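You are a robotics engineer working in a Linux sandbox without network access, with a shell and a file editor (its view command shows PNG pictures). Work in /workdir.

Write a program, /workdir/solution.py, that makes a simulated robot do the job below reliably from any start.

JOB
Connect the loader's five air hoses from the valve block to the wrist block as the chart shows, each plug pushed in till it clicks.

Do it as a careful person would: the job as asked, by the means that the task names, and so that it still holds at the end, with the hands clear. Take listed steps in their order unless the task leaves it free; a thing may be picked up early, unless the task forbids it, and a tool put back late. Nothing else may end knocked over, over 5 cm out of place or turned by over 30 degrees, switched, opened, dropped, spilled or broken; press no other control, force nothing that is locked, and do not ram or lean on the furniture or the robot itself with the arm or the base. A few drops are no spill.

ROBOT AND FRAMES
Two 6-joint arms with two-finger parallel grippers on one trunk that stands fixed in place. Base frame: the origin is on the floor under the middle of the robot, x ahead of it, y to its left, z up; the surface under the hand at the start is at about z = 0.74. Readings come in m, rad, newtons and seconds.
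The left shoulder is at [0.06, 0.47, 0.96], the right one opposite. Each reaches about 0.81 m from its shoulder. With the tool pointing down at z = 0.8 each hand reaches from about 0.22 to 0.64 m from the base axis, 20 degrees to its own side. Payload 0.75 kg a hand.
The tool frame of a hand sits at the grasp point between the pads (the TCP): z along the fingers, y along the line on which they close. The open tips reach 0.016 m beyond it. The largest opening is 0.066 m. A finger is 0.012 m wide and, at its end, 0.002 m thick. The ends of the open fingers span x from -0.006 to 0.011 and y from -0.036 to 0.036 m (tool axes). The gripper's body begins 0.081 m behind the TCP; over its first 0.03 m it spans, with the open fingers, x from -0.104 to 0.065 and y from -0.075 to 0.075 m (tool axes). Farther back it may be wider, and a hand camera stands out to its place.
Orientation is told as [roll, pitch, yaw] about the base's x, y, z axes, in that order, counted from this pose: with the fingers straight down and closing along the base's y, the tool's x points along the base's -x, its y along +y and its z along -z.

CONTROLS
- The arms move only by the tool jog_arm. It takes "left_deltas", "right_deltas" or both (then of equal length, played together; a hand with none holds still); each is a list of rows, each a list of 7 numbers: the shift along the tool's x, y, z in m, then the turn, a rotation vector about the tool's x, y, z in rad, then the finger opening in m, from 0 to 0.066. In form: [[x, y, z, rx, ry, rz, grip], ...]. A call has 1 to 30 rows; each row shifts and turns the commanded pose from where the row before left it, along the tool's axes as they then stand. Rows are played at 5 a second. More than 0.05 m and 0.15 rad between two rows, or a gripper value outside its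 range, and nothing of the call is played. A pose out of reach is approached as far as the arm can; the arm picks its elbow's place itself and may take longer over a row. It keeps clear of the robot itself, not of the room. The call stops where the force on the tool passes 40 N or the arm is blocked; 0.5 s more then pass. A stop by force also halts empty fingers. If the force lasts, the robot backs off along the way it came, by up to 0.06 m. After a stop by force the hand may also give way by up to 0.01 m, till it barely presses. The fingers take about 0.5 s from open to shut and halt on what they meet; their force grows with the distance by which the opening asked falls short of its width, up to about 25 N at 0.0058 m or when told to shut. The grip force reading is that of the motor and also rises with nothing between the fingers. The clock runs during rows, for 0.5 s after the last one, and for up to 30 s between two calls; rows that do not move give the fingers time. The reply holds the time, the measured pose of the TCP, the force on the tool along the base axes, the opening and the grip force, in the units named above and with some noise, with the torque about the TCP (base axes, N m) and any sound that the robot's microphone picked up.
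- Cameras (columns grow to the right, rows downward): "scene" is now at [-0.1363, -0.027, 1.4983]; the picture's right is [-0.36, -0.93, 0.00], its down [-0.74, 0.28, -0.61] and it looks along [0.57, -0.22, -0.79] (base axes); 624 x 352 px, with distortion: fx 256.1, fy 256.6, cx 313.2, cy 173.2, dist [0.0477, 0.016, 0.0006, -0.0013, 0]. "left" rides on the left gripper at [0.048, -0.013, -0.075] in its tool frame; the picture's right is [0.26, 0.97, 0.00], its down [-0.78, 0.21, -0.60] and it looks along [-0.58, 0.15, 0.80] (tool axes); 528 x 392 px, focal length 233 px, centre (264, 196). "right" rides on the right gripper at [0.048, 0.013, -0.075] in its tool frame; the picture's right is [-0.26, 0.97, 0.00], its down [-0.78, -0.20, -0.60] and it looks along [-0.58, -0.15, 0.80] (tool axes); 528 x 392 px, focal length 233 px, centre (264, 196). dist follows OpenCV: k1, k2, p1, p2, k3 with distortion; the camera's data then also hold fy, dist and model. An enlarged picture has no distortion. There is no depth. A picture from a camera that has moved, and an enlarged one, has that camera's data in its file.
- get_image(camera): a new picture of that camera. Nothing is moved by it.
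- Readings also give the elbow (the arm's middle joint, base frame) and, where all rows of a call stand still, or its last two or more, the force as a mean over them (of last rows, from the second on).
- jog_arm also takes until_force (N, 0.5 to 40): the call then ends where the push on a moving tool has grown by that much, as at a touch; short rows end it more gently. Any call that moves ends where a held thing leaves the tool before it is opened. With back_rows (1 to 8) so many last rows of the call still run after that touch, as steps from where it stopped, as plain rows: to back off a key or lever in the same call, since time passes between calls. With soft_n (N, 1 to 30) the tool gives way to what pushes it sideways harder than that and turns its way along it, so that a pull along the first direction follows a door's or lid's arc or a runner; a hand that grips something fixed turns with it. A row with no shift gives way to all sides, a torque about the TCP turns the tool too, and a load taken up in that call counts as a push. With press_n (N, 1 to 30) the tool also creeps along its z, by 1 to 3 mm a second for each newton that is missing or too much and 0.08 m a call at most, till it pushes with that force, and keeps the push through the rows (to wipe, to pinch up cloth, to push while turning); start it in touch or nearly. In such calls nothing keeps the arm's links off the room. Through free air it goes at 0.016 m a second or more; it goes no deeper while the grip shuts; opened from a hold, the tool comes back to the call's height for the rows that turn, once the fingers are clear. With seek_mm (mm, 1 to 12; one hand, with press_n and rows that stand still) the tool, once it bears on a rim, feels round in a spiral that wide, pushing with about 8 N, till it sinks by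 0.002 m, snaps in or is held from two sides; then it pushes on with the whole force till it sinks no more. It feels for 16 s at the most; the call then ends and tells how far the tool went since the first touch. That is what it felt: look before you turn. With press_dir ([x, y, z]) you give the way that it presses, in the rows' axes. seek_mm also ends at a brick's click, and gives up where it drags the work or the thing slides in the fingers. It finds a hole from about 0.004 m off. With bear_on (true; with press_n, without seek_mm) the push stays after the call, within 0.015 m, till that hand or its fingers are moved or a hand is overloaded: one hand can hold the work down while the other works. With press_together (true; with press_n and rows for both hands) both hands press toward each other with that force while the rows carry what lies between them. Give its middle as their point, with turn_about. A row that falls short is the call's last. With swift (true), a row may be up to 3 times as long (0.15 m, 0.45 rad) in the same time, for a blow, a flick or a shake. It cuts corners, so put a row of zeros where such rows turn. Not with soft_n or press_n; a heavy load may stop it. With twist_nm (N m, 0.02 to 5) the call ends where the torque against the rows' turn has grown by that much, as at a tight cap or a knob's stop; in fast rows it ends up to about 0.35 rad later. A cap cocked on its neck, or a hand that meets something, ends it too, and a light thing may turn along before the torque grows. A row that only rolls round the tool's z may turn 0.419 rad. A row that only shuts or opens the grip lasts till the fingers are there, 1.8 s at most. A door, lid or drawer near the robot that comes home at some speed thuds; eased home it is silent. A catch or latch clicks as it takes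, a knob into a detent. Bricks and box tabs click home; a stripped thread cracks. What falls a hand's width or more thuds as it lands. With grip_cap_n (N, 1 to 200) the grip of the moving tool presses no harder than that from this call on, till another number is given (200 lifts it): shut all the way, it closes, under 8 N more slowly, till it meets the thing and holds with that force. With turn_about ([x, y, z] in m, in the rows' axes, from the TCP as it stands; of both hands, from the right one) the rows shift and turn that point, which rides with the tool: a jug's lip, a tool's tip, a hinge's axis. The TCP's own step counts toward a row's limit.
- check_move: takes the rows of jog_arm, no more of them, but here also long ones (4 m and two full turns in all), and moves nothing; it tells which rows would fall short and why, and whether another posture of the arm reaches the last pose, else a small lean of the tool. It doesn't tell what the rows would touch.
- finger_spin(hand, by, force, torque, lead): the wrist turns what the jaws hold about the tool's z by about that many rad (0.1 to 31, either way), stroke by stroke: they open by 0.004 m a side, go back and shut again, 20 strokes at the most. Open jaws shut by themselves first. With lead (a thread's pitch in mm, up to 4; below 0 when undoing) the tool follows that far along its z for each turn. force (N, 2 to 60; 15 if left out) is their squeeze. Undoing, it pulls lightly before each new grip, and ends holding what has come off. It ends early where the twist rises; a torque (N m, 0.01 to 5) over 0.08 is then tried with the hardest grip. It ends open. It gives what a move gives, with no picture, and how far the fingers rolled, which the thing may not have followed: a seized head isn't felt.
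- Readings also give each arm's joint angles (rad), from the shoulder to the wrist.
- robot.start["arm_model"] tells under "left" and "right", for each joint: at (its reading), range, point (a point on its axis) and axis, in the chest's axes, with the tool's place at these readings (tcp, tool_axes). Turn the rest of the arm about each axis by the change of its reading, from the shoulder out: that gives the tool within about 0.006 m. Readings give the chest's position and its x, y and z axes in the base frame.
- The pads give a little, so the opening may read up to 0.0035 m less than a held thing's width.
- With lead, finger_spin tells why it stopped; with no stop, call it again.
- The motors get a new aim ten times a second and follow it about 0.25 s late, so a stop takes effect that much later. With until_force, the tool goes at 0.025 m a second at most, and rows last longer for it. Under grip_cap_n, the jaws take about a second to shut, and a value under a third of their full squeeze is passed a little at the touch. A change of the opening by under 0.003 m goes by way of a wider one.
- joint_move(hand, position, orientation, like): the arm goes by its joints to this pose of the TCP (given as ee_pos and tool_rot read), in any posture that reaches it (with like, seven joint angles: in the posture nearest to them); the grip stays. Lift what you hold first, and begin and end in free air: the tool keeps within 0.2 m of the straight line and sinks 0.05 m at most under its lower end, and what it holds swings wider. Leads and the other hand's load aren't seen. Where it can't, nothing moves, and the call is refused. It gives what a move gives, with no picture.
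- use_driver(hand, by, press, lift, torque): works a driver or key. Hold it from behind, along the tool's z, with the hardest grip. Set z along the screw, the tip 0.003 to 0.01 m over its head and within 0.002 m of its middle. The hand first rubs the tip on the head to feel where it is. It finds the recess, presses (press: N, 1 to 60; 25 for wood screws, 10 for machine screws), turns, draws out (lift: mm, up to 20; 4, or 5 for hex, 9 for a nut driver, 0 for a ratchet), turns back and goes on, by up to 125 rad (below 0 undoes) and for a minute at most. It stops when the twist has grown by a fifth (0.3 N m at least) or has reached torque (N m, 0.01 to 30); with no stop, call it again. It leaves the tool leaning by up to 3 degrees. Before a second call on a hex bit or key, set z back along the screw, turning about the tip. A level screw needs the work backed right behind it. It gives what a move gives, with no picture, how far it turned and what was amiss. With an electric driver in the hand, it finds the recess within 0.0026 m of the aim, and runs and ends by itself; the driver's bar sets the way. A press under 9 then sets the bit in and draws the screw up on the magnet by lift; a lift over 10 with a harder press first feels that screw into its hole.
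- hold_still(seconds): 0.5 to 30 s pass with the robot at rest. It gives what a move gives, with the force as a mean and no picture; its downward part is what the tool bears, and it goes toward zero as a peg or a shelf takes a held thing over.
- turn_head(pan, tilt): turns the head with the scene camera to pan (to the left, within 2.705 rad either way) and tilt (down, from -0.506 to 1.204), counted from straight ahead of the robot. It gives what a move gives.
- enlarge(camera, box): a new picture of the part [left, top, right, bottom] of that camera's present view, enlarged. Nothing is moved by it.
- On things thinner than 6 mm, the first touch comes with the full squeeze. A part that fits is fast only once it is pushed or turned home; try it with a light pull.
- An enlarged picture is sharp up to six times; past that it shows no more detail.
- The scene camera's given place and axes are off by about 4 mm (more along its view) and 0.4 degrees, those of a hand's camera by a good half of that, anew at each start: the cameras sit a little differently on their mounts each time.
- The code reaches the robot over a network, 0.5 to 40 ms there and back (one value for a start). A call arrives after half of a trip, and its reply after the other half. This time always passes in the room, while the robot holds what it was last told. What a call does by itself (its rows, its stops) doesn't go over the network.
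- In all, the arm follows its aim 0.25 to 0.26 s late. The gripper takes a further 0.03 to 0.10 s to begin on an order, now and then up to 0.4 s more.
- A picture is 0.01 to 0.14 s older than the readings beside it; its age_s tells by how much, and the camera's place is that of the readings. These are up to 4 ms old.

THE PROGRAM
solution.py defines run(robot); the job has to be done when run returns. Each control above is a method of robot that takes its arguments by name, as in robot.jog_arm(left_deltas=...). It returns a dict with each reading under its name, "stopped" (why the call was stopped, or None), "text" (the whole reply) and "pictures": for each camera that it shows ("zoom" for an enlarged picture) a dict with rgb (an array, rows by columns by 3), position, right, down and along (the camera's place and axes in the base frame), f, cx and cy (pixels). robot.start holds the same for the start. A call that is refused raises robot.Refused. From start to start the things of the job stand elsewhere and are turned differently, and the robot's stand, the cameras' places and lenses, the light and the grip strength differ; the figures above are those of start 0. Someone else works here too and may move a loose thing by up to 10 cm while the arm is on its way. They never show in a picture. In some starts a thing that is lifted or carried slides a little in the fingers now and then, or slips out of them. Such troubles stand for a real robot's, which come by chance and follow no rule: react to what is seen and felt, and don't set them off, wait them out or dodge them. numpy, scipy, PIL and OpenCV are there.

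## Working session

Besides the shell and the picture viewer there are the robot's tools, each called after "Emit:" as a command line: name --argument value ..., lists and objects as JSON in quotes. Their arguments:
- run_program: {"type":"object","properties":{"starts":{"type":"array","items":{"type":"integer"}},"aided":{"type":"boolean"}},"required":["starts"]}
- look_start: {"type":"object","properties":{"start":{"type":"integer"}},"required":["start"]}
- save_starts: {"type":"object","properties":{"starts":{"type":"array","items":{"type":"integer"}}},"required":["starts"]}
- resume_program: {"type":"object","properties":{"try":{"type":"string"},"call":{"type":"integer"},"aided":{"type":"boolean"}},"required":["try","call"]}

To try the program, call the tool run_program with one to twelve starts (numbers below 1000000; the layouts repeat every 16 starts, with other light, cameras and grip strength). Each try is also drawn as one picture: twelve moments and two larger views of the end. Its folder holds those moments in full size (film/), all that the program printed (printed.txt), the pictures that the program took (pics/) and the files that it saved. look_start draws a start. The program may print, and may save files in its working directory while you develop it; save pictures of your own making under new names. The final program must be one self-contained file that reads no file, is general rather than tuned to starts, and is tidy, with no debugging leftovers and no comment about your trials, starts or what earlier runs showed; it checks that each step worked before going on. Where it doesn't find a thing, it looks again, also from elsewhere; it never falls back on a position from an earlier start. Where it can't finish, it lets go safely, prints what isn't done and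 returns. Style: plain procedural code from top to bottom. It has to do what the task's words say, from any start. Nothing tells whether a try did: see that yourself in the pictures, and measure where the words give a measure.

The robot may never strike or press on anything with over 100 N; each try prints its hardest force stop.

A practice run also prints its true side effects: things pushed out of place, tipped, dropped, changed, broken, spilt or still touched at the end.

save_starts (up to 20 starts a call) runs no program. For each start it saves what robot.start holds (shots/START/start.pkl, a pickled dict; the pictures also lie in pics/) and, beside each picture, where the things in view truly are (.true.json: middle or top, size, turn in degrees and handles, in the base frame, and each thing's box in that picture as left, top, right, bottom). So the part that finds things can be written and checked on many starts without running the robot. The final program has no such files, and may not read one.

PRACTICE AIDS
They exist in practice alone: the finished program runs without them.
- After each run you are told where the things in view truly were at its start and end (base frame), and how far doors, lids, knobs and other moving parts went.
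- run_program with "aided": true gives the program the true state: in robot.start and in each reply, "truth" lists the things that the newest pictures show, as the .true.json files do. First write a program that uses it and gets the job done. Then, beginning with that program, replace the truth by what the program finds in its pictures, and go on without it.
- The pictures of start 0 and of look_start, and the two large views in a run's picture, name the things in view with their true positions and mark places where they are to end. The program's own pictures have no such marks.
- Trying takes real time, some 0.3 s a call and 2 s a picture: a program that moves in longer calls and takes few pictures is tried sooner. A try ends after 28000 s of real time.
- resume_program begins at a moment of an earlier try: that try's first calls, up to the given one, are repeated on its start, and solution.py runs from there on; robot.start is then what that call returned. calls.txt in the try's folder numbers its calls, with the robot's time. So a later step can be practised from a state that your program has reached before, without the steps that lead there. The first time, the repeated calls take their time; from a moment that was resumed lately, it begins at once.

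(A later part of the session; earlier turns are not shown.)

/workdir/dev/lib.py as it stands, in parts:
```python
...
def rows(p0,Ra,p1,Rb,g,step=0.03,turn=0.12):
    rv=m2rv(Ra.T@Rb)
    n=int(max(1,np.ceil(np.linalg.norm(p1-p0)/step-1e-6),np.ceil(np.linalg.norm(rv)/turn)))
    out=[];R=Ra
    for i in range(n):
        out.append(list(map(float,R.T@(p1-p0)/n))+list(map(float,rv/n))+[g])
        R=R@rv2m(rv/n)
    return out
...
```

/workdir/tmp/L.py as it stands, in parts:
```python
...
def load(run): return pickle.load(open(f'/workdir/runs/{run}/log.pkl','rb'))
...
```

```bash
cd /workdir && cat > tmp/n.sh <<'EOF'
#!/bin/bash
# notes of RUN from call A to call B
awk -v a=$2 -v b=$3 '{ if (match($0,/^\[[0-9]+\]/)) n=substr($0,2,RLENGTH-2)+0; if (n>=a && n<=b) print }' /workdir/runs/$1/notes.txt | sed 's/np.float32//g' | grep -v -E "${4:-locate}" | cut -c1-${5:-150}
EOF
chmod +x tmp/n.sh; tmp/n.sh 022_start1 103 118 "locate|check|risk"; echo; tmp/n.sh 022_start1 210 229 "locate|check|risk"; echo; tmp/n.sh 022_start1 476 563 "locate|check|port|ring"
```

```text
[105] plugs 
[106] plan ('yellow', 1) right pitch 26.0 roll 16.0 cost 0.7868
[109] near [((0.96944964), {'blue': (0.1), 'red': (0.1), 'green': (0.1), 'white': (0.044015795)})]
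[109] close 0.5981 [ 4.267 -1.627 -6.311] [ 1.267 -2.627 -6.311] [ 0.055 -0.998  0.025]
[110] plan ('yellow', 1) right pitch 14.0 roll 16.0 cost 1.6215
[112] near [((0.9725338), {'blue': (0.1), 'red': (0.1), 'green': (0.1), 'white': (0.0460158)})]
[112] close 0.6133 [-0.117  0.332  2.088] [ 0.883 -1.668 -4.223] [ 0.066 -0.998  0.01 ]
[115]   touch [ -0.763   2.849 -14.755] [-2.  -0.9  1.3]
[116] gripped 0.0 25.9 [-1.693 -4.33  27.993]
[118] == after ('yellow', 1) FAILED 132.5

[211] plugs 
[212] plan ('white', 1) right pitch 26.0 roll 0.0 cost 0.0847
[215] near [((0.91614926), {'blue': (0.038329367), 'red': (0.1), 'yellow': (0.1), 'green': (0.1)})]
[215] close 0.5993 [ 0.345 -3.102 -7.597] [-0.655 -2.102 -7.597] [ 0.011 -1.     0.011]
[216] plan ('white', 1) right pitch 26.0 roll 0.0 cost 0.0847
[218] near [((0.83056855), {'blue': (0.040332463), 'red': (0.1), 'yellow': (0.1), 'green': (0.1)})]
[218] close 0.6102 [0.536 0.908 2.03 ] [-1.464  0.908 -5.567] [ 0.017 -1.    -0.009]
[221]   touch [-0.028  0.231 -4.965] [-0.8  1.3  2.4]
[222]   touch [-0.603 -0.01  -0.679] [-0.4  0.3  2.4]
[223]   touch [-0.651  0.088 -0.544] [-1.3  0.7  9.2]
[224] gripped 0.016 32.9 [-1.657  0.043 14.398]
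[226] hold 0.5545 [-3.346 -1.413 14.727] [-0.897  0.005  0.441] 0.016
[226] insert ('white', 1) roll -8.0
[227] HEARD thud
[229] == after ('white', 1) FAILED 252.8

[478] plugs 
     ('green', 0) [0.227 0.039] 108 gap 100 risk 0.00
[479] plan ('green', 0) left pitch 26.0 roll 16.0 cost 0.9348
[482] near [((0.9174118), {'blue': (0.1), 'red': (0.1), 'yellow': (0.1), 'white': (0.1)})]
[482] close 0.6221 [ 1.89   6.486 -5.084] [-1.11   0.486 -5.084] [-0.33   0.943  0.038]
[483] plan ('green', 0) left pitch 26.0 roll 16.0 cost 0.8187
[485] near [((0.83651084), {'blue': (0.1), 'red': (0.1), 'yellow': (0.1), 'white': (0.07009367)})]
[485] close 0.6559 [-1.438  0.479  0.182] [-1.438  0.479 -4.902] [-0.311  0.949  0.046]
[488]   touch [ 0.329 -1.677 -8.927] [ 5.3 -9.7 -3.3]
[489] gripped 0.0139 33.4 [-2.713  2.612 24.045]
[491] hold 0.564 [-3.898  2.596 24.681] [-0.93   0.025  0.367] 0.0139
[491] insert ('green', 0) roll -8.0
[493] STOP left None ['left hand out of reach, approached as far as the arm can: row 2 (row 2: joint 5 at its end (1 is at the shoulder); short by 0.0
[494] error left [-4.886  1.509 -2.126] [-1.086  1.207  0.312]
[496]   glide -0.03 [-33.875   3.192  -5.221] [-1.1  1.4 -3. ] None
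[497] hold 0.6045 [-3.696  2.817 24.18 ] [-0.929  0.029  0.369] 0.0139
[497] sight [-0.08  -1.601  0.984] nose [-34.313   1.984  -3.941]
[498]   glide -0.023 [-21.7    -1.751   7.506] [-4.8  5.1 -1.2] None
[499]   glide -0.017 [-16.836  -1.403   8.711] [-6.8  7.9  1.5] None
[500]   glide -0.012 [-11.784  -0.449   2.927] [-7.   8.2  1.5] None
[501] hold 0.5949 [-3.677  3.066 24.434] [-0.931  0.031  0.363] 0.0139
[501] sight [0.023 0.132 0.28 ] nose [-11.679  -0.046   3.083]
[502]   glide -0.008 [-6.841  0.076  1.374] [-6.8  8.2  0.7] None
[503]   glide -0.005 [-5.228  0.544  0.922] [-6.8  7.7  1.4] None
[504]   glide -0.002 [-1.752  0.317 -0.22 ] [-7.7  9.   1. ] None
[505]   glide 0.001 [ 0.32   0.581 -0.443] [-6.6  8.1  0.7] None
[506]   glide 0.004 [ 3.011 -1.184  0.512] [-9.3  9.   1.6] None
[507]   glide 0.006 [ 3.127 -2.299 -1.238] [-10.9   9.9   1.9] None
[508]   push 2 [ 3.128 -2.751 -1.335] [-8.3  4.9  2.2] 0.0139 None
[509]   push 4 [ 3.228 -2.787 -1.038] [-8.9  2.5  1.9] 0.0139 None
[510]   push 6 [ 3.271 -2.718 -0.964] [-11.9   4.3   1. ] 0.0139 None
[511]   push 8 [ 3.179 -2.572 -3.271] [-10.3  -0.9  -0.4] 0.0139 None
[512]   push 10 [ 3.378 -2.228 -3.174] [-12.8  -0.7  -1. ] 0.0139 None
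[513]   push 12 [ 3.878 -2.069 -2.873] [-12.9  -3.7  -1.5] 0.0139 None
[514]   push 14 [ 3.977 -1.601 -2.575] [-13.6  -2.2  -2.6] 0.0138 None
[515]   push 16 [11.8    3.123  2.635] [ -3.9 -13.6  -4.1] 0.0138 None
[516]   push 18 [16.359  3.03   7.762] [-25.1   7.9  -2.9] 0.0138 None
[517] STOP left stopped in row 4 (left hand): the held thing left the tool; the commanded pose is now the measured one []
[520]   glide -0.03 [-35.933  -0.538   0.139] [-3.   2.3 -2.5] None
[523] == after ('green', 0) FAILED 552.9
[527] plugs
[529] plugs
[532] plugs
[538] error left [-4.275  1.19  -1.66 ] [-1.204  1.572 -0.324]
[540] again ('green', 0) 0.5244 [ 4.797 -2.224 -4.751]
[546] hold 0.544 [-2.941  2.112 12.897] [-0.908  0.031  0.419] 0.0139
[546] sight [ 2.377 -2.321 -3.211] nose [ 3.906 -0.14  -1.256]
[547]   push 2 [ 4.231 -0.017 -1.549] [-12.2  10.8   2.7] 0.0139 None
[548]   push 4 [ 4.239 -0.021 -1.745] [-12.    8.5   2.4] 0.0139 None
[549]   push 6 [ 4.662  0.028 -1.777] [-8.6  1.9  1.5] 0.0139 None
[550]   push 8 [ 5.17   0.173 -1.672] [-9.4  1.   1.4] 0.0139 None
[551]   push 10 [ 5.555  0.207 -1.733] [-15.5   3.6   1.9] 0.0139 None
[552]   push 12 [ 5.847  0.016 -1.664] [-14.2   2.7  -1.1] 0.0139 None
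[553]   push 14 [ 6.147  0.003 -1.564] [-16.7   2.3  -1.7] 0.0139 None
[554]   push 16 [ 6.801  0.252 -1.701] [-19.1   2.7  -2.7] 0.0139 None
[555] HEARD snap
[555]   push 18 [11.375  0.777  2.534] [-23.2   7.   -2.8] 0.0139 snap
[556]   push 20 [12.012  0.418  2.334] [-32.6  13.8   0.8] 0.0139 None
[557]   eased [12.714  0.662  1.159] [-12.2  13.1   7.1]
[561] plugs
```

```bash
cd /workdir && cat > tmp/c.py <<'EOF'
# calls A..B of RUN for hand, with truth of nearest plug
from L import *
run,a,b=sys.argv[1],int(sys.argv[2]),int(sys.argv[3]); log=load(run)
for n in range(a,b+1):
    name,k,r=log[n-1]
    if name!='jog_arm': print(n,name); continue
    h=list(k)[0].split('_')[0]; p=np.array(r[h+'_ee_pos']); rows=np.array(k[h+'_deltas'])
    P=[t for t in r.get('truth',[]) if 'plug' in t['name']]
    t=min(P,key=lambda t:np.linalg.norm(t['centre']-p)) if P else {}
    print(n,h[0],len(rows),(rows[:,:3].sum(0)*1e3).round(1),np.degrees(rows[:,3:6].sum(0)).round(1),'|',(p*1e3).round(1),np.degrees(r[h+'_tool_rot']).round(1),r[h+'_force'],r[h+'_opening'],'|',t.get('name','')[:3],t.get('centre'),t.get('yaw'),t.get('tilt'),r.get('heard') or '')
EOF
cd tmp; python3 c.py 022_start1 107 117; python3 c.py 022_start1 484 517; python3 L.py 022_start1 109 112 485 491 497 501
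```

```text
107 r 12 [ 40.5 229.2 133.1] [  8.4 -32.9  85. ] | [ 447.  -229.   895.1] [ 19.8 -26.4 -87.2] [-5.5, -4.7, 0.7] 0.036 | yel [0.477, -0.266, 0.748] 163.0 90 
108 r 3 [ 43.3 -19.   70.5] [-0.3  0.1  0.7] | [ 456.9 -220.5  812.5] [ 20.6 -26.2 -88. ] [-3.8, -4.0, 2.0] 0.036 | yel [0.477, -0.266, 0.748] 163.0 90 
109 enlarge
110 check_move
111 r 5 [-10.5  -4.7  38.3] [ 1.1 11.3  2.5] | [ 466.5 -240.1  771.6] [ 18.4 -15.  -86.7] [4.5, 4.3, -4.1] 0.036 | yel [0.477, -0.266, 0.748] 163.0 90 
112 enlarge
113 r 2 [-4.3  1.8 -1.2] [-0.5  0.4 -0.5] | [ 466.9 -243.   774.4] [ 18.7 -14.5 -85.9] [4.4, 4.8, -4.4] 0.023 | yel [0.477, -0.266, 0.748] 163.0 90 
114 r 2 [-1.9  0.8  7.6] [-0.2 -0.1 -0.1] | [ 472.2 -245.9  774.9] [ 19.5 -14.4 -85.8] [2.2, 1.6, -0.2] 0.023 | yel [0.477, -0.266, 0.748] 163.0 90 
115 r 1 [ 0.4 -2.3  2.8] [ 0.4 -0.2 -0. ] | [ 472.  -246.3  774.8] [ 19.6 -14.5 -86. ] [-2.0, -0.9, 1.3] 0.023 | yel [0.477, -0.266, 0.748] 163.0 90 
116 r 3 [0. 0. 0.] [0. 0. 0.] | [ 472.  -246.2  774.6] [ 19.6 -14.4 -86. ] [0.3, 1.0, 1.0] 0.0 | yel [0.484, -0.265, 0.748] 137.0 90 
117 r 3 [0. 0. 0.] [0. 0. 0.] | [ 471.5 -246.3  774.2] [ 19.5 -14.3 -86. ] [-1.6, -1.0, 1.1] 0.026 | yel [0.484, -0.265, 0.748] 137.0 90 
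484 l 4 [-2.  -9.7 37. ] [-0.6  0.3 -0.5] | [245.7  32.  764.5] [ 16.7 -27.3 101.4] [6.7, -13.8, -4.8] 0.0357 | gre [0.231, 0.042, 0.748] 32.0 90 
485 enlarge
486 l 2 [-1.6  1.  -3.7] [0.6 0.9 0.7] | [246.7  31.9 768.4] [ 16.5 -26.2 101. ] [5.8, -13.6, -3.8] 0.0233 | gre [0.231, 0.042, 0.748] 32.0 90 
487 l 2 [-0.3  1.1  7. ] [0.3 0.3 0.2] | [245.5  35.  762.5] [ 16.2 -25.5 101.1] [5.5, -13.0, -3.8] 0.0233 | gre [0.231, 0.042, 0.748] 32.0 90 
488 l 1 [-0.1  2.   3. ] [ 0.1 -0.2  0.1] | [244.3  34.7 762.3] [ 16.2 -25.5 100.9] [5.3, -9.7, -3.3] 0.0233 | gre [0.231, 0.042, 0.748] 32.0 90 
489 l 3 [0. 0. 0.] [0. 0. 0.] | [243.6  34.3 763.8] [ 16.1 -25.5 100.8] [3.1, -7.2, -0.1] 0.0139 | gre [0.231, 0.043, 0.748] 23.0 91 
490 l 4 [ -0.2  -0.8 -30. ] [0. 0. 0.] | [252.4  22.9 795.2] [ 16.1 -24.9 100.2] [-6.7, 12.8, 1.7] 0.0139 | gre [0.24, 0.032, 0.78] 18.0 90 
491 enlarge
492 l 5 [-31.2 -14.9 -85.1] [0. 0. 0.] | [292.7  21.3 881.3] [ 15.6 -24.2 101. ] [-1.5, 2.5, 1.3] 0.0139 | gre [0.281, 0.032, 0.865] 12.0 89 
493 l 16 [-81.1 -98.7  16.9] [57.1 -6.1 94.6] | [302.3  26.8 873.2] [ 15.3 -24.   94.7] [2.6, -4.8, -0.8] 0.0139 | gre [0.292, 0.038, 0.857] 3.0 89 
494 get_image
495 l 16 [-56.8 -96.2  75.4] [54.9 -5.5 88.6] | [437.3  33.8 802.2] [ -6.1 -22.2   0.2] [4.8, -10.2, -3.9] 0.0139 | gre [0.448, 0.034, 0.782] -96.0 87 
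496 l 3 [-11.3   0.5  -0.4] [ 0.4 -0.4 -0.3] | [444.   37.9 803.9] [ -6.2 -22.2   0.1] [-1.1, 1.4, -3.0] 0.0139 | gre [0.455, 0.038, 0.784] -96.0 87 
497 enlarge
498 l 3 [-11.1  -1.1   2.1] [ 0.3 -0.5 -0.1] | [456.3  34.7 814.8] [ -7.6 -23.    0.5] [-4.8, 5.1, -1.2] 0.0139 | gre [0.467, 0.035, 0.796] -95.0 87 
499 l 2 [-2.4  1.7  6.5] [-0.6  0.1  0.1] | [461.1  34.7 815.9] [ -7.5 -23.2   0.9] [-6.8, 7.9, 1.5] 0.0139 | gre [0.472, 0.035, 0.797] -94.0 88 
500 l 2 [-2.2  1.8  7.3] [-0.4  0.2  0.3] | [466.2  35.5 810.2] [ -6.9 -23.1   0.6] [-7.0, 8.2, 1.5] 0.0139 | gre [0.477, 0.036, 0.791] -95.0 88 
501 enlarge
502 l 2 [-2.8  0.5  3.2] [-0.1  0.4  0.2] | [471.1  35.9 808.6] [ -6.7 -22.9   0. ] [-6.8, 8.2, 0.7] 0.0139 | gre [0.482, 0.036, 0.789] -95.0 87 
503 l 1 [-1.5  0.   1.5] [-0.1  0.2 -0.2] | [472.8  36.3 808.3] [ -6.6 -22.7   0. ] [-6.8, 7.7, 1.4] 0.0139 | gre [0.484, 0.037, 0.789] -96.0 87 
504 l 1 [-2.8 -0.2  1.8] [ 0.   0.1 -0.1] | [476.3  35.8 807.2] [ -6.6 -22.6   0.4] [-7.7, 9.0, 1.0] 0.0139 | gre [0.487, 0.036, 0.788] -95.0 87 
505 l 1 [-2.6 -0.   0.9] [0.1 0.1 0.1] | [478.5  36.2 807.2] [ -6.8 -22.3   0.4] [-6.6, 8.1, 0.7] 0.0139 | gre [0.489, 0.036, 0.788] -96.0 87 
506 l 1 [-3.4 -0.3  1.2] [-0.  -0.2  0.1] | [481.1  34.7 808. ] [ -6.7 -22.5  -0.1] [-9.3, 9.0, 1.6] 0.0139 | gre [0.492, 0.035, 0.789] -96.0 87 
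507 l 1 [-2.6  0.8  1.4] [-0.1 -0.1 -0.2] | [481.3  33.6 806.4] [ -6.5 -22.3  -0.3] [-10.9, 9.9, 1.9] 0.0139 | gre [0.492, 0.034, 0.787] -96.0 87 
508 l 4 [-8.   5.4  0.4] [-0.1 -0.6 -0.5] | [481.3  33.3 806.3] [ -6.5 -22.3  -0.5] [-8.3, 4.9, 2.2] 0.0139 | gre [0.492, 0.034, 0.787] -97.0 87 
509 l 4 [-6.6  5.5 -0.3] [-0.2 -0.6 -0.6] | [481.4  33.1 806.6] [ -6.7 -22.3  -0.1] [-8.9, 2.5, 1.9] 0.0139 | gre [0.492, 0.033, 0.787] -97.0 87 
510 l 4 [-6.7  5.6 -0.1] [-0.2 -0.6 -0.5] | [481.4  33.1 806.6] [ -6.6 -22.4  -0.1] [-11.9, 4.3, 1.0] 0.0139 | gre [0.492, 0.033, 0.787] -97.0 87 
511 l 4 [-6.6  5.6 -0.1] [-0.1 -0.5 -0.5] | [481.2  33.5 804.1] [ -6.7 -22.7  -0.4] [-10.3, -0.9, -0.4] 0.0139 | gre [0.492, 0.034, 0.786] -93.0 90 
512 l 4 [-7.   5.2 -1.2] [-0.2 -0.4 -0.6] | [481.4  33.7 804.2] [ -6.6 -22.7  -0.3] [-12.8, -0.7, -1.0] 0.0139 | gre [0.492, 0.034, 0.786] -93.0 90 
513 l 4 [-7.3  5.2 -1.1] [-0.2 -0.4 -0.5] | [481.9  33.9 804.5] [ -6.5 -22.7  -0.4] [-12.9, -3.7, -1.5] 0.0139 | gre [0.492, 0.034, 0.786] -95.0 89 
514 l 4 [-7.5  5.1 -0.8] [-0.2 -0.4 -0.6] | [482.   34.3 804.8] [ -6.4 -22.7  -0.4] [-13.6, -2.2, -2.6] 0.0138 | gre [0.492, 0.034, 0.786] -96.0 89 
515 l 4 [-7.   4.9 -0.8] [-0.1 -0.4 -0.6] | [489.6  38.7 809.6] [ -6.8 -23.3   0.4] [-3.9, -13.6, -4.1] 0.0138 | gre [0.498, 0.038, 0.789] -109.0 79 
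516 l 5 [-13.2   3.2   4.8] [-0.2 -0.2 -0.4] | [494.2  38.7 814.8] [ -7.  -23.2   0.4] [-25.1, 7.9, -2.9] 0.0138 | gre [0.499, 0.038, 0.792] -119.0 70 
517 l 4 [-9.2  3.5  5.8] [-0.2 -0.3 -0.4] | [506.5  42.  818. ] [ -7.7 -23.8   1.5] [5.7, -6.1, -0.5] 0.0 | gre [0.497, 0.035, 0.783] -80.0 95 
```

View /workdir/tmp/a.png

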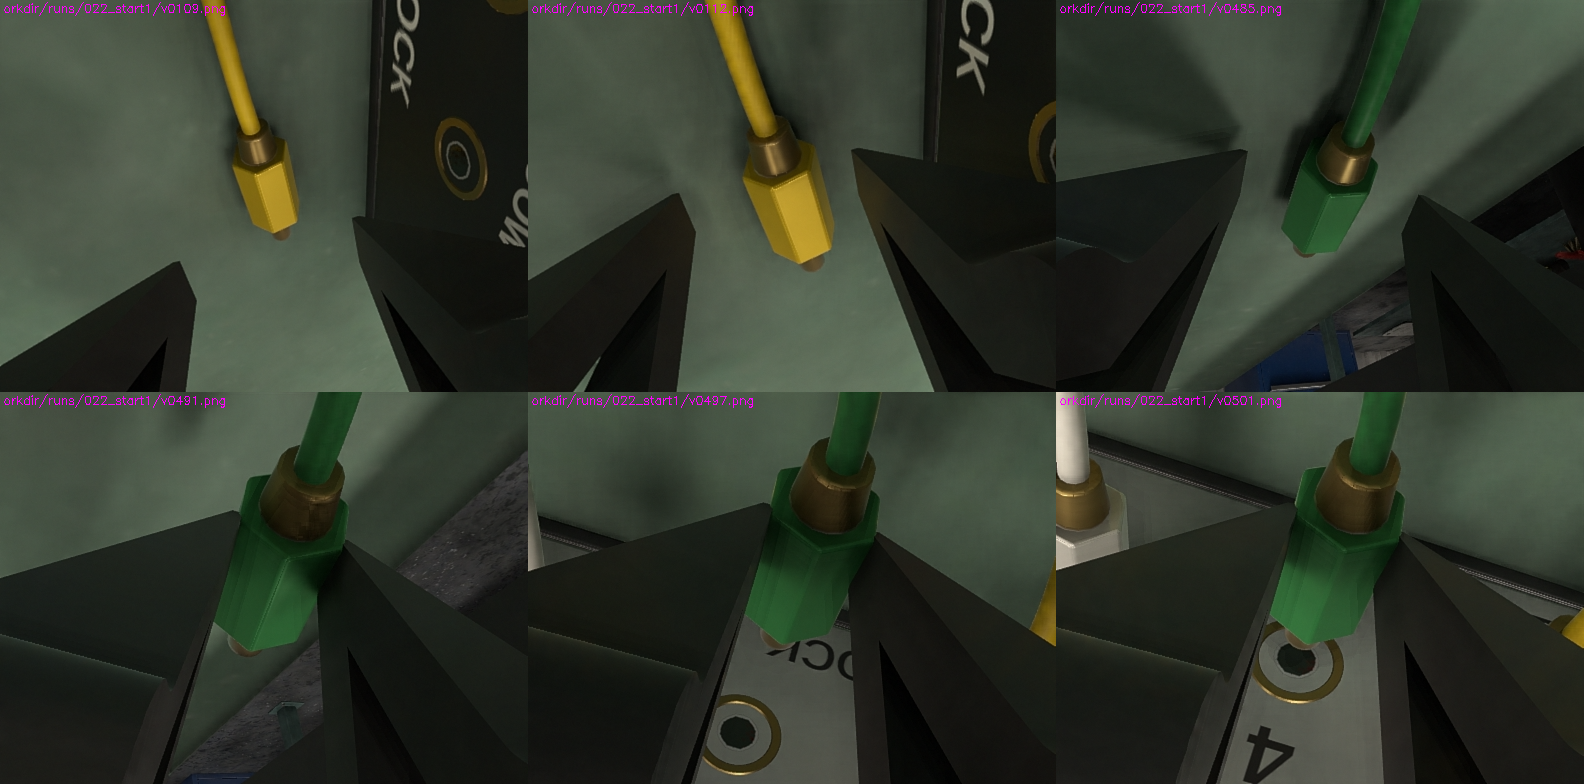

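```bash
cd /workdir && tmp/n.sh 022_start2 417 520 "locate|check|risk|ring|near" 120; cd tmp; python3 c.py 022_start2 496 506
```

```text
[420] plugs
[422] plugs 
[428] plan ('green', 1) right pitch 14.0 roll -16.0 cost 1.3401
[431] close 0.5851 [-3.705  5.6   -4.566] [-1.705 -0.4   -4.566] [-0.342 -0.94   0.018]
[441] plan ('green', 1) right pitch 26.0 roll -32.0 cost 3.0686
[443] close 0.4681 [-1.46  -3.45   0.378] [-0.46   1.55  -4.188] [-0.382 -0.924 -0.014]
[446]   touch [ 1.174  0.5   -8.946] [4.4 2.9 4.6]
[447] gripped 0.0141 32.9 [-3.654 -3.791 22.352]
[449] hold 0.5102 [-4.937 -5.333 28.973] [-0.967 -0.021  0.254] 0.0141
[449] insert ('green', 1) roll -8.0
[452] error right [ 10.039 -13.821   1.801] [ 2.357  3.036 -5.262]
[454]   glide -0.03 [-33.942  -1.119  -0.292] [-4.6 -1.3  2.2] None
[455] hold 0.5373 [-3.188 -3.368 28.029] [-0.919  0.011  0.393] 0.0141
[455] sight [ 0.019 -1.722  0.398] nose [-36.206  -0.637  -3.49 ]
[456]   glide -0.023 [-17.745  -1.172   2.34 ] [ 1.3 -0.1  1.4] None
[457]   glide -0.017 [-17.359  -1.66    0.816] [1.5 0.2 3.1] None
[458]   glide -0.012 [-16.28   -0.496  -2.4  ] [-2.1 -1.4  2.6] None
[459] hold 0.5424 [-3.306 -3.56  28.762] [-0.918  0.006  0.398] 0.0141
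[459] sight [ 2.257 -3.229  0.419] nose [-13.634  -4.134  -2.675]
[460]   glide -0.008 [-9.538 -3.101 -1.416] [-4.9 -1.2  1.4] None
[461]   glide -0.005 [-4.883 -1.377 -0.742] [-2.5 -2.   1.7] None
[462]   glide -0.002 [-2.215  0.379 -0.078] [-4.6 -1.4  0.4] None
[463]   glide 0.001 [ 0.672  1.913 -0.063] [-5.  -1.8  1. ] None
[464]   glide 0.004 [4.979 2.578 0.425] [-2.9 -0.6  2.2] None
[465]   glide 0.006 [6.058 1.719 0.543] [-2.4 -0.8  2.7] None
[466]   push 2 [ 6.011  0.824 -0.713] [-6.8 -0.1  1.7] 0.0141 None
[467]   push 4 [ 6.13   0.655 -1.109] [-9.2 -0.5  2.4] 0.0141 None
[468]   push 6 [ 6.426  0.563 -1.219] [-12.4   0.7   2.2] 0.0141 None
[469]   push 8 [ 6.541  0.544 -1.216] [-11.2   0.4   0.7] 0.0141 None
[470]   push 10 [ 6.507  0.205 -1.105] [-15.5  -0.6   1.1] 0.0141 None
[471]   push 12 [ 6.955  0.305 -0.827] [-17.7   0.6   1.5] 0.0141 None
[472]   push 14 [ 7.362  0.068 -0.561] [-18.4  -0.4   4.4] 0.0142 None
[473]   push 16 [ 7.925 -0.088 -0.172] [-20.1  -1.2   1.2] 0.0141 None
[474]   push 18 [14.335 -1.658  3.618] [-17.   -1.4   1.8] 0.0141 None
[475]   push 20 [19.304 -1.912  4.911] [-25.1  -2.    6.1] 0.014 None
[476]   push 22 [26.57  -2.407  4.652] [-25.7  -4.8   4.6] 0.014 None
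[477]   push 24 [34.68 -3.23  3.94] [-26.9  -3.9   3.7] 0.014 None
[478]   eased [33.56  -3.792 -0.311] [-5.2 -4.2  5.9]
[481]   glide -0.03 [-32.567   1.077   3.94 ] [-4.6 -2.1  0.5] None
[482] hold 0.4509 [11.78  -3.721 24.264] [-0.881 -0.042  0.472] 0.014
[482] sight [ 0.679 -1.23   1.012] nose [-47.6    -1.967   1.063]
[483]   glide -0.023 [-24.438   2.477   1.058] [-3.9 -1.1  1.8] None
[484]   glide -0.017 [-17.854   0.165   0.877] [-3.5 -0.9  2.8] None
[485]   glide -0.012 [-10.984   1.374   0.515] [-5.  -1.7  1.1] None
[486] hold 0.6111 [17.789 -3.123 20.845] [-0.96  -0.012  0.28 ] 0.014
[486] sight [-0.554  0.137 -0.197] nose [-19.014   3.361   5.492]
[487]   glide -0.008 [-6.996  0.34   0.934] [-5.9 -1.5  1.6] None
[488]   glide -0.005 [-3.893  0.162  0.313] [-5.5 -1.8  1.2] None
[489]   glide -0.002 [-2.385  0.284 -0.514] [-5.2 -1.   1.7] None
[490]   glide 0.001 [ 0.314 -0.417 -0.514] [-5.7 -1.4  1. ] None
[491]   glide 0.004 [ 4.159 -0.28   0.972] [-5.3 -1.1  1.7] None
[492]   glide 0.006 [ 5.698 -0.104 -0.485] [-6.3 -1.5  1.6] None
[493]   push 2 [ 5.897 -0.237 -1.39 ] [-10.3  -0.2   3.1] 0.014 None
[494]   push 4 [ 5.914 -0.253 -1.504] [-9.5 -1.   2.3] 0.014 None
[495]   push 6 [ 6.038 -0.194 -1.351] [-10.3   0.1   3. ] 0.014 None
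[496]   push 8 [ 6.076 -0.275 -1.462] [-13.8  -0.8   2.3] 0.014 None
[497]   push 10 [ 6.307 -0.314 -1.534] [-12.4   1.9   3.7] 0.014 None
[498]   push 12 [ 6.673 -0.16  -1.284] [-12.1   1.6   0.1] 0.014 None
[499]   push 14 [ 6.835  0.006 -1.294] [-14.1   1.9  -0.4] 0.014 None
[500]   push 16 [ 7.252 -0.053 -1.068] [-15.7   1.3  -1.1] 0.014 None
[501]   push 18 [ 9.165  0.246 -0.172] [-17.6   0.1  -1.3] 0.014 None
[502]   push 20 [12.686  0.944  2.832] [-20.3   0.6  -3.6] 0.014 None
[503]   push 22 [12.733  0.683  2.73 ] [-35.4  -4.3  -0.2] 0.014 None
[504] STOP right stopped in row 2 (right hand): the force on the tool passed its limit at 40 N (the readings are from af
[507]   glide -0.03 [-34.544   0.435   0.799] [-1.4 -0.2 -2.9] None
[508] hold 0.4283 [14.691 -3.667 19.505] [-0.855 -0.018  0.519] 0.014
[513]   touch [ 0.48   1.186 -6.448] [-3.1 -1.9  2.6]
[514]   touch [-0.47   0.187 -3.705] [-2.8 -1.7  3.1]
[515]   touch [-0.2    0.054 -1.028] [-4.1 -0.6  2.7]
[516]   touch [-0.856 -0.117  0.979] [-4.7 -0.4  7.2]
[517]   touch [-2.149 -0.009  1.552] [-8.6 -0.7 14.9]
[519] == after ('green', 1) FAILED 549.1
496 r 2 [-3.2 -0.9 -1.4] [-0.1 -0.6 -0. ] | [ 501.4 -369.8  804.5] [-11.3 -18.2   9.3] [-13.8, -0.8, 2.3] 0.014 | gre [0.492, -0.38, 0.783] -91.0 87 
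497 r 2 [-3.2 -0.8 -1.5] [-0.1 -0.6  0.1] | [ 501.6 -369.8  804.4] [-11.4 -18.3   9.4] [-12.4, 1.9, 3.7] 0.014 | gre [0.492, -0.38, 0.783] -91.0 87 
498 r 2 [-3.4 -0.9 -1.5] [-0.1 -0.6  0.1] | [ 501.9 -369.6  804.6] [-11.3 -18.6   9. ] [-12.1, 1.6, 0.1] 0.014 | gre [0.492, -0.38, 0.784] -92.0 85 
499 r 2 [-3.5 -0.9 -1.3] [-0.1 -0.5 -0. ] | [ 502.  -369.6  804.6] [-11.3 -18.5   9.6] [-14.1, 1.9, -0.4] 0.014 | gre [0.492, -0.38, 0.784] -91.0 85 
500 r 2 [-3.3 -1.  -1.4] [-0.  -0.5  0.2] | [ 502.4 -369.6  804.8] [-11.3 -18.6   9.4] [-15.7, 1.3, -1.1] 0.014 | gre [0.492, -0.38, 0.784] -91.0 84 
501 r 2 [-3.5 -1.  -1.2] [-0.  -0.5  0.1] | [ 504.1 -369.4  805.6] [-11.3 -19.    9.7] [-17.6, 0.1, -1.3] 0.014 | gre [0.492, -0.379, 0.786] -91.0 79 
502 r 3 [-4.9 -1.2 -0.2] [-0.  -0.4  0.2] | [ 507.4 -368.8  808.5] [-11.2 -19.5  10. ] [-20.3, 0.6, -3.6] 0.014 | gre [0.494, -0.378, 0.792] -91.0 62 
503 r 3 [-5.9 -1.4  1.8] [ 0.  -0.2  0.2] | [ 507.6 -369.1  808.5] [-11.3 -19.   10.3] [-35.4, -4.3, -0.2] 0.014 | gre [0.494, -0.378, 0.792] -91.0 62 
504 r 2 [-2.6 -0.9  0.5] [ 0.  -0.3  0.3] | [ 507.1 -368.9  808.2] [-11.5 -18.6  10.3] [-0.2, 0.4, 0.5] 0.014 | gre [0.494, -0.378, 0.792] -91.0 61 
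505 r 7 [23.3  2.8 -8.6] [0. 0. 0.] | [ 482.9 -370.7  804.3] [-11.5 -18.1  10.2] [5.7, 2.2, -3.2] 0.014 | gre [0.47, -0.381, 0.788] -91.0 61 
506 r 2 [21.6  3.5 -9.6] [ 0.1 -0.4  1.1] | [ 460.4 -370.2  805.8] [-11.4 -19.2   9.2] [7.3, 2.3, -3.8] 0.014 | gre [0.447, -0.38, 0.79] -92.0 62 
```

```bash
cd /workdir && grep -B1 -E "error right" runs/022_start2/notes.txt | grep -v "^--" | cut -c1-120; tmp/n.sh 022_start2 449 487 "glide|push"; cd tmp; python3 c.py 022_start2 442 459; python3 L.py 022_start2 443 449 452 455 459 486
```

```text
[14] locate [  9.604 -13.582   0.75 ] [ 2.775  1.944 -6.515] 28
[14] error right [  9.604 -13.582   0.75 ] [ 2.775  1.944 -6.515]
[34] locate [-1.397  2.881 -0.656] [-0.324 -0.078  0.159] 10
[34] error right [  8.207 -10.701   0.094] [ 2.452  1.851 -6.36 ]
[77] locate [ 2.949 -0.579  0.695] [-0.212  1.69   1.046] 18
[77] error right [ 10.971 -12.683   1.893] [ 2.129  3.549 -5.354]
[121] locate [-2.927 -2.165 -2.71 ] [ 0.31  -1.989 -1.092] 25
[121] error right [  8.889 -16.106  -0.497] [ 2.565  1.556 -6.397]
[207] locate [-0.908  0.826 -2.225] [-0.128 -0.494 -0.405] 10
[207] error right [  8.926 -15.032  -1.373] [ 2.47   1.047 -6.793]
[251] locate [ 0.736  3.416 -0.08 ] [0.07  1.884 1.313] 23
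[251] error right [  9.702 -12.832   1.168] [ 2.415  2.96  -5.52 ]
[293] locate [-2.026 -2.736 -1.545] [ 0.409 -1.685 -0.883] 14
[293] error right [  8.737 -16.793  -0.159] [ 2.928  1.277 -6.355]
[392] locate [-0.374  4.066 -0.81 ] [-0.461  1.758  1.143] 15
[392] error right [  9.179 -12.405   0.658] [ 2.357  3.036 -5.262]
[449] insert ('green', 1) roll -8.0
[452] error right [ 10.039 -13.821   1.801] [ 2.357  3.036 -5.262]
[540] locate [-3.359  2.789 -4.112] [ 0.394 -2.704 -1.488] 11
[540] error right [  9.081 -17.077  -0.68 ] [ 2.913  0.322 -6.681]
[449] hold 0.5102 [-4.937 -5.333 28.973] [-0.967 -0.021  0.254] 0.0141
[449] insert ('green', 1) roll -8.0
[452] error right [ 10.039 -13.821   1.801] [ 2.357  3.036 -5.262]
[455] hold 0.5373 [-3.188 -3.368 28.029] [-0.919  0.011  0.393] 0.0141
[455] ring [-1.719  0.409] size 0.0001 arc 53 height 0.6779 rms 0.1245
[455] sight [ 0.019 -1.722  0.398] nose [-36.206  -0.637  -3.49 ]
[459] hold 0.5424 [-3.306 -3.56  28.762] [-0.918  0.006  0.398] 0.0141
[459] ring [-2.811  1.67 ] size 0.0179 arc 41 height 0.6766 rms 0.1443
[459] sight [ 2.257 -3.229  0.419] nose [-13.634  -4.134  -2.675]
[478]   eased [33.56  -3.792 -0.311] [-5.2 -4.2  5.9]
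[482] hold 0.4509 [11.78  -3.721 24.264] [-0.881 -0.042  0.472] 0.014
[482] ring [-1.104  1.362] size 0.0046 arc 44 height 0.6778 rms 0.1662
[482] sight [ 0.679 -1.23   1.012] nose [-47.6    -1.967   1.063]
[486] hold 0.6111 [17.789 -3.123 20.845] [-0.96  -0.012  0.28 ] 0.014
[486] ring [ 0.012 -0.517] size -0.0048 arc 61 height 0.6726 rms 0.1945
[486] sight [-0.554  0.137 -0.197] nose [-19.014   3.361   5.492]
442 r 5 [19.9  9.3 34.4] [ 14.5 -13.   -7.4] | [ 231.2 -362.3  767.2] [-31.4 -24.5 -92.7] [-2.2, -2.5, 1.6] 0.0361 | gre [0.208, -0.376, 0.748] 158.0 90 
443 enlarge
444 r 2 [-3.3 -2.4  6.2] [1.2 2.2 2.4] | [ 225.5 -363.5  763.5] [-31.5 -24.  -95. ] [2.7, 2.0, -2.3] 0.0232 | gre [0.208, -0.376, 0.748] 158.0 90 
445 r 2 [-3.  -0.9  6.6] [0.5 1.1 1.3] | [ 221.1 -368.   760.6] [-31.6 -23.7 -96.8] [2.7, 1.7, -1.6] 0.0232 | gre [0.208, -0.376, 0.748] 158.0 90 
446 r 1 [-0.7 -0.3  3. ] [-0.1  0.3  0.5] | [ 221.1 -368.4  759.8] [-31.  -23.3 -97.5] [4.4, 2.9, 4.6] 0.0224 | gre [0.208, -0.376, 0.748] 158.0 90 
447 r 3 [0. 0. 0.] [0. 0. 0.] | [ 220.6 -368.7  759.6] [-30.9 -23.3 -97.6] [3.1, 1.5, 4.0] 0.0141 | gre [0.206, -0.375, 0.748] 154.0 91 
448 r 4 [ -1.7   2.8 -29.8] [0. 0. 0.] | [ 232.9 -365.8  777.8] [-31.8 -23.9 -97.3] [-1.3, 0.0, -4.4] 0.0141 | gre [0.218, -0.372, 0.767] 153.0 92 
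449 enlarge
450 r 6 [ -37.6  -14.6 -101.5] [0. 0. 0.] | [ 273.1 -367.7  878. ] [-31.9 -24.2 -97.6] [-0.5, 1.7, -3.8] 0.0141 | gre [0.258, -0.375, 0.867] 154.0 92 
451 r 17 [-97.4  99.2 -20.6] [-52.5 -33.2 -97.4] | [ 441.1 -372.5  880.2] [-11.4 -17.2   9. ] [6.0, 2.5, -3.0] 0.0141 | gre [0.452, -0.381, 0.858] -90.0 80 
452 get_image
453 r 5 [24.  12.8 65.9] [-0.2 -0.  -0.4] | [ 440.1 -372.   816.4] [-10.6 -17.9   9.7] [0.5, 1.0, 2.0] 0.0141 | gre [0.452, -0.382, 0.795] -90.0 81 
454 r 2 [-2.  -0.5  6.3] [0.6 0.5 0.1] | [ 440.1 -374.8  808.7] [-11.5 -17.    9.9] [-4.6, -1.3, 2.2] 0.0141 | gre [0.452, -0.386, 0.787] -90.0 80 
455 enlarge
456 r 3 [-8.3  0.   4.5] [ 0.1 -5.9  1.7] | [ 455.6 -374.7  810.4] [-11.3 -23.7   8.7] [1.3, -0.1, 1.4] 0.0141 | gre [0.471, -0.388, 0.79] -92.0 87 
457 r 1 [1.2 1.1 2.2] [-0.1 -1.5  0. ] | [ 455.4 -375.3  808. ] [-11.3 -25.    8.9] [1.5, 0.2, 3.1] 0.0141 | gre [0.472, -0.389, 0.788] -92.0 88 
458 r 2 [-4.2  0.8  2.9] [-0.1 -0.6 -0.1] | [ 456.3 -374.5  804.6] [-11.4 -25.2   9.5] [-2.1, -1.4, 2.6] 0.0141 | gre [0.473, -0.389, 0.785] -92.0 89 
459 enlarge
```

View /workdir/tmp/a.png

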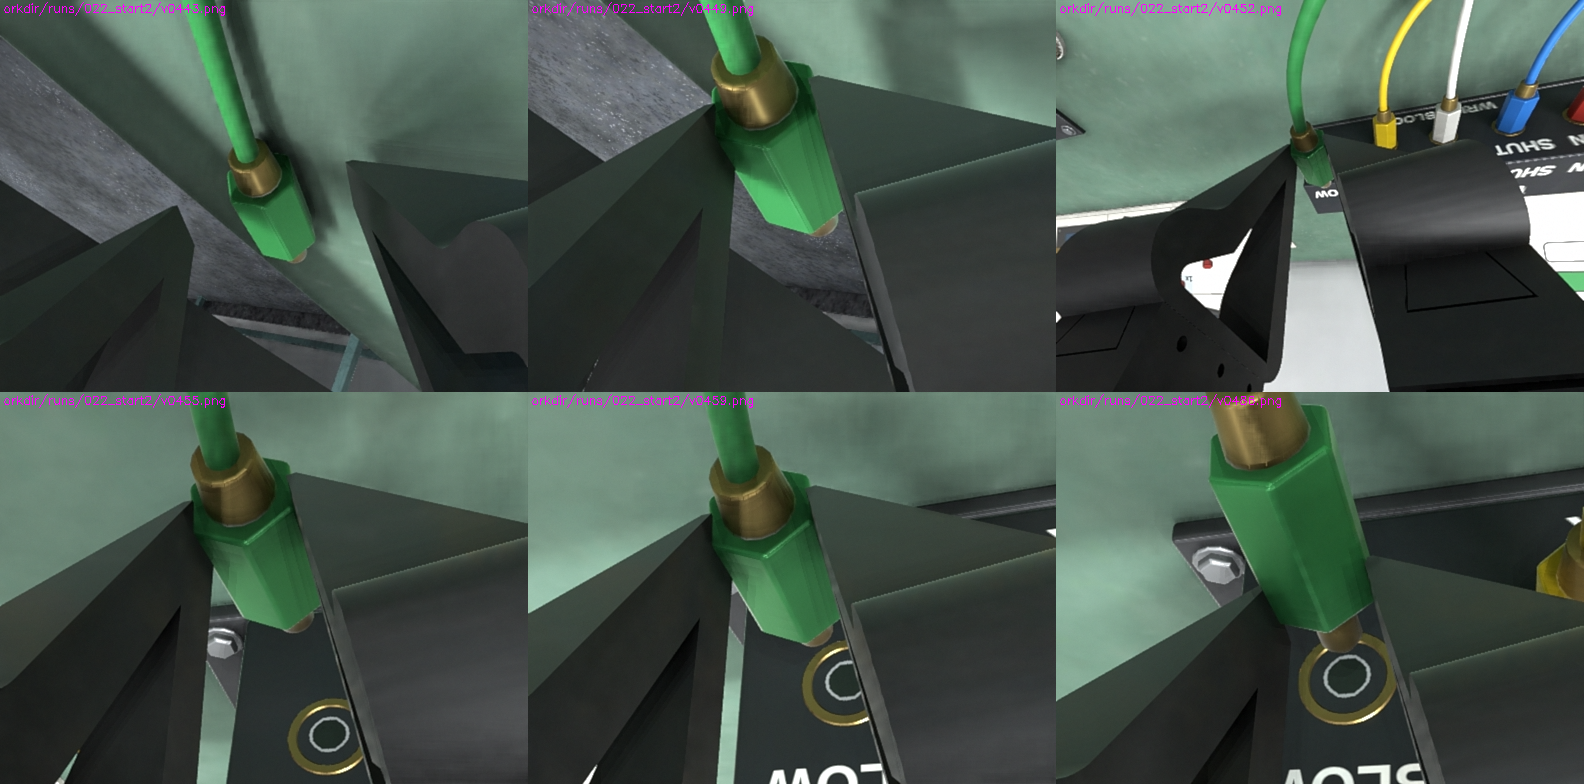

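```bash
cd /workdir/tmp; python3 c.py 022_start2 458 495 | cut -c1-200
```

```text
458 r 2 [-4.2  0.8  2.9] [-0.1 -0.6 -0.1] | [ 456.3 -374.5  804.6] [-11.4 -25.2   9.5] [-2.1, -1.4, 2.6] 0.0141 | gre [0.473, -0.389, 0.785] -92.0 89 
459 enlarge
460 r 2 [-5.8  2.2  0.7] [ 0.  -0.5  0.1] | [ 460.3 -373.1  805.6] [-11.4 -25.6   9. ] [-4.9, -1.2, 1.4] 0.0141 | gre [0.477, -0.388, 0.786] -92.0 89 
461 r 2 [-4.4  1.5  1. ] [-0.1 -0.3 -0.3] | [ 464.7 -371.5  805.9] [-11.5 -26.1   9.3] [-2.5, -2.0, 1.7] 0.0141 | gre [0.481, -0.386, 0.786] -92.0 89 
462 r 1 [-2.9  0.5  0.7] [-0.1  0.1 -0.2] | [ 467.3 -369.9  806.5] [-11.4 -26.2   9.4] [-4.6, -1.4, 0.4] 0.0141 | gre [0.484, -0.384, 0.787] -92.0 90 
463 r 1 [-2.9 -0.6  1.4] [ 0.   0.1 -0.1] | [ 470.4 -368.5  806.9] [-11.6 -25.6   9.8] [-5.0, -1.8, 1.0] 0.0141 | gre [0.487, -0.383, 0.788] -92.0 89 
464 r 1 [-2.6 -1.5  1.7] [-0.  -0.2  0.2] | [ 474.5 -368.   807.1] [-11.7 -26.   10.1] [-2.9, -0.6, 2.2] 0.0141 | gre [0.491, -0.382, 0.788] -92.0 89 
465 r 1 [-0.6 -1.6  0.9] [0.  0.1 0.3] | [ 475.5 -368.9  807.1] [-11.7 -26.2  10.1] [-2.4, -0.8, 2.7] 0.0141 | gre [0.492, -0.383, 0.788] -92.0 90 
466 r 3 [-3.9 -1.4  0.5] [-0.1 -0.3  0.2] | [ 475.6 -369.5  806. ] [-11.5 -26.    9.6] [-6.8, -0.1, 1.7] 0.0141 | gre [0.492, -0.384, 0.787] -92.0 89 
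467 r 2 [-2.8 -1.  -0.8] [-0.1 -0.4  0. ] | [ 475.8 -369.9  805.8] [-11.2 -25.8   9.6] [-9.2, -0.5, 2.4] 0.0141 | gre [0.492, -0.384, 0.786] -92.0 89 
468 r 2 [-3.  -0.9 -0.8] [-0.  -0.4  0.1] | [ 476.1 -370.   805.7] [-11.4 -25.7   9.8] [-12.4, 0.7, 2.2] 0.0141 | gre [0.492, -0.384, 0.786] -92.0 89 
469 r 2 [-3.2 -0.8 -0.8] [-0.  -0.4  0.1] | [ 476.2 -370.1  805.7] [-11.4 -25.7   9.9] [-11.2, 0.4, 0.7] 0.0141 | gre [0.492, -0.384, 0.786] -91.0 89 
470 r 2 [-3.1 -0.8 -0.9] [-0.  -0.4  0.1] | [ 476.2 -370.2  805.8] [-11.5 -25.7   9.7] [-15.5, -0.6, 1.1] 0.0141 | gre [0.492, -0.384, 0.786] -92.0 89 
471 r 2 [-2.9 -0.7 -0.9] [-0.1 -0.4  0.1] | [ 476.6 -370.1  806. ] [-11.5 -25.8   9.7] [-17.7, 0.6, 1.5] 0.0141 | gre [0.492, -0.384, 0.787] -92.0 88 
472 r 2 [-3.3 -0.8 -0.6] [-0.1 -0.4  0.1] | [ 477.  -370.5  806.3] [-11.5 -25.8   9.9] [-18.4, -0.4, 4.4] 0.0142 | gre [0.492, -0.384, 0.787] -92.0 87 
473 r 2 [-3.2 -0.6 -0.5] [-0.1 -0.4  0.1] | [ 477.5 -370.7  806.6] [-11.6 -25.9  10. ] [-20.1, -1.2, 1.2] 0.0141 | gre [0.492, -0.385, 0.787] -91.0 86 
474 r 2 [-3.3 -0.5 -0.3] [-0.1 -0.4  0.2] | [ 483.6 -372.   809.8] [-11.2 -26.9   9.3] [-17.0, -1.4, 1.8] 0.0141 | gre [0.498, -0.387, 0.789] -93.0 80 
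475 r 4 [-8.   0.1  3.9] [-0.  -0.1 -0.1] | [ 488.6 -372.1  811.1] [-11.4 -26.8   9.3] [-25.1, -2.0, 6.1] 0.014 | gre [0.498, -0.386, 0.79] -93.0 77 
476 r 3 [-6.4  0.3  3.7] [-0.1 -0.1 -0.1] | [ 495.9 -372.6  810.9] [-11.5 -26.7   9.4] [-25.7, -4.8, 4.6] 0.014 | gre [0.499, -0.386, 0.79] -93.0 77 
477 r 4 [-8.5  0.3  4.6] [-0.1 -0.2 -0.1] | [ 504.1 -373.3  810.3] [-11.6 -26.5   9.3] [-26.9, -3.9, 3.7] 0.014 | gre [0.499, -0.386, 0.79] -93.0 76 
478 r 8 [33.5  7.9  7.6] [ 1.1  4.7 -0.3] | [ 503.3 -373.3  806.4] [-11.7 -26.    8.6] [-5.2, -4.2, 5.9] 0.014 | gre [0.498, -0.386, 0.785] -94.0 91 
479 r 7 [ 22.2   1.5 -11.4] [0. 0. 0.] | [ 475.5 -371.1  795.6] [-11.8 -24.8   8.9] [5.4, 1.7, -3.8] 0.014 | gre [0.47, -0.385, 0.774] -94.0 94 
480 r 3 [ 32.6   1.6 -28.6] [-0.6 -1.3 -0.4] | [ 434.2 -370.8  809. ] [-11.4 -26.1   9.3] [5.4, 1.1, -2.9] 0.014 | gre [0.431, -0.385, 0.787] -94.0 96 
481 r 2 [-4.1  0.2  3.8] [-0.   0.  -0.1] | [ 436.8 -369.3  810.3] [-11.5 -26.5   9.6] [-4.6, -2.1, 0.5] 0.014 | gre [0.434, -0.383, 0.789] -93.0 96 
482 enlarge
483 r 6 [-18.6  -0.8  12.5] [ 0.1 -2.9 -2.2] | [ 458.4 -365.6  809.1] [-13.  -28.7  13.1] [-3.9, -1.1, 1.8] 0.014 | gre [0.457, -0.381, 0.788] -91.0 99 
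484 r 2 [-4.8 -2.3  4.7] [ 0.2 -1.  -0.4] | [ 464.4 -368.1  808.4] [-13.5 -29.7  14.1] [-3.5, -0.9, 2.8] 0.014 | gre [0.464, -0.384, 0.787] -90.0 100 
485 r 2 [-4.5 -0.6  3.6] [ 0.1 -0.2  0. ] | [ 471.2 -367.   808. ] [-13.2 -29.9  13.9] [-5.0, -1.7, 1.1] 0.014 | gre [0.47, -0.383, 0.786] -91.0 100 
486 enlarge
487 r 5 [-12.9  -3.2   9.1] [0.1 8.3 1.3] | [ 486.5 -369.3  805.8] [-12.  -22.3  10.6] [-5.9, -1.5, 1.6] 0.014 | gre [0.48, -0.382, 0.784] -91.0 91 
488 r 1 [-3.3 -0.5  1.5] [-0.1  2.6  0.4] | [ 490.7 -369.2  805.8] [-11.8 -19.9   9.5] [-5.5, -1.8, 1.2] 0.014 | gre [0.482, -0.38, 0.784] -92.0 89 
489 r 1 [-2.2 -0.4  0.9] [-0.3  0.9  0. ] | [ 492.7 -369.2  805.3] [-11.4 -18.8   9.3] [-5.2, -1.0, 1.7] 0.014 | gre [0.484, -0.38, 0.784] -92.0 88 
490 r 1 [-3.3 -0.6  0.9] [-0.   0.1  0.1] | [ 495.4 -369.9  805.3] [-11.4 -18.8   9.3] [-5.7, -1.4, 1.0] 0.014 | gre [0.487, -0.381, 0.784] -92.0 88 
491 r 1 [-3.6 -0.1  0.9] [-0.   0.1  0.1] | [ 499.3 -369.7  806.8] [-11.4 -18.7   9.1] [-5.3, -1.1, 1.7] 0.014 | gre [0.491, -0.38, 0.786] -92.0 88 
492 r 1 [-1.5  0.1  1.2] [-0.1 -0.  -0. ] | [ 500.9 -369.6  805.4] [-11.2 -18.6   9. ] [-6.3, -1.5, 1.6] 0.014 | gre [0.492, -0.38, 0.784] -92.0 87 
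493 r 3 [-4.4 -1.  -0.5] [-0.1 -0.5 -0. ] | [ 501.3 -369.7  804.6] [-11.3 -18.1   9.1] [-10.3, -0.2, 3.1] 0.014 | gre [0.492, -0.38, 0.784] -92.0 87 
494 r 2 [-3.2 -0.9 -1.4] [-0.1 -0.7  0. ] | [ 501.3 -369.8  804.5] [-11.2 -18.1   9.2] [-9.5, -1.0, 2.3] 0.014 | gre [0.492, -0.38, 0.783] -91.0 87 
495 r 2 [-3.1 -0.8 -1.5] [-0.  -0.7  0.1] | [ 501.4 -369.6  804.6] [-11.3 -18.3   8.9] [-10.3, 0.1, 3.0] 0.014 | gre [0.492, -0.38, 0.784] -92.0 87 
```

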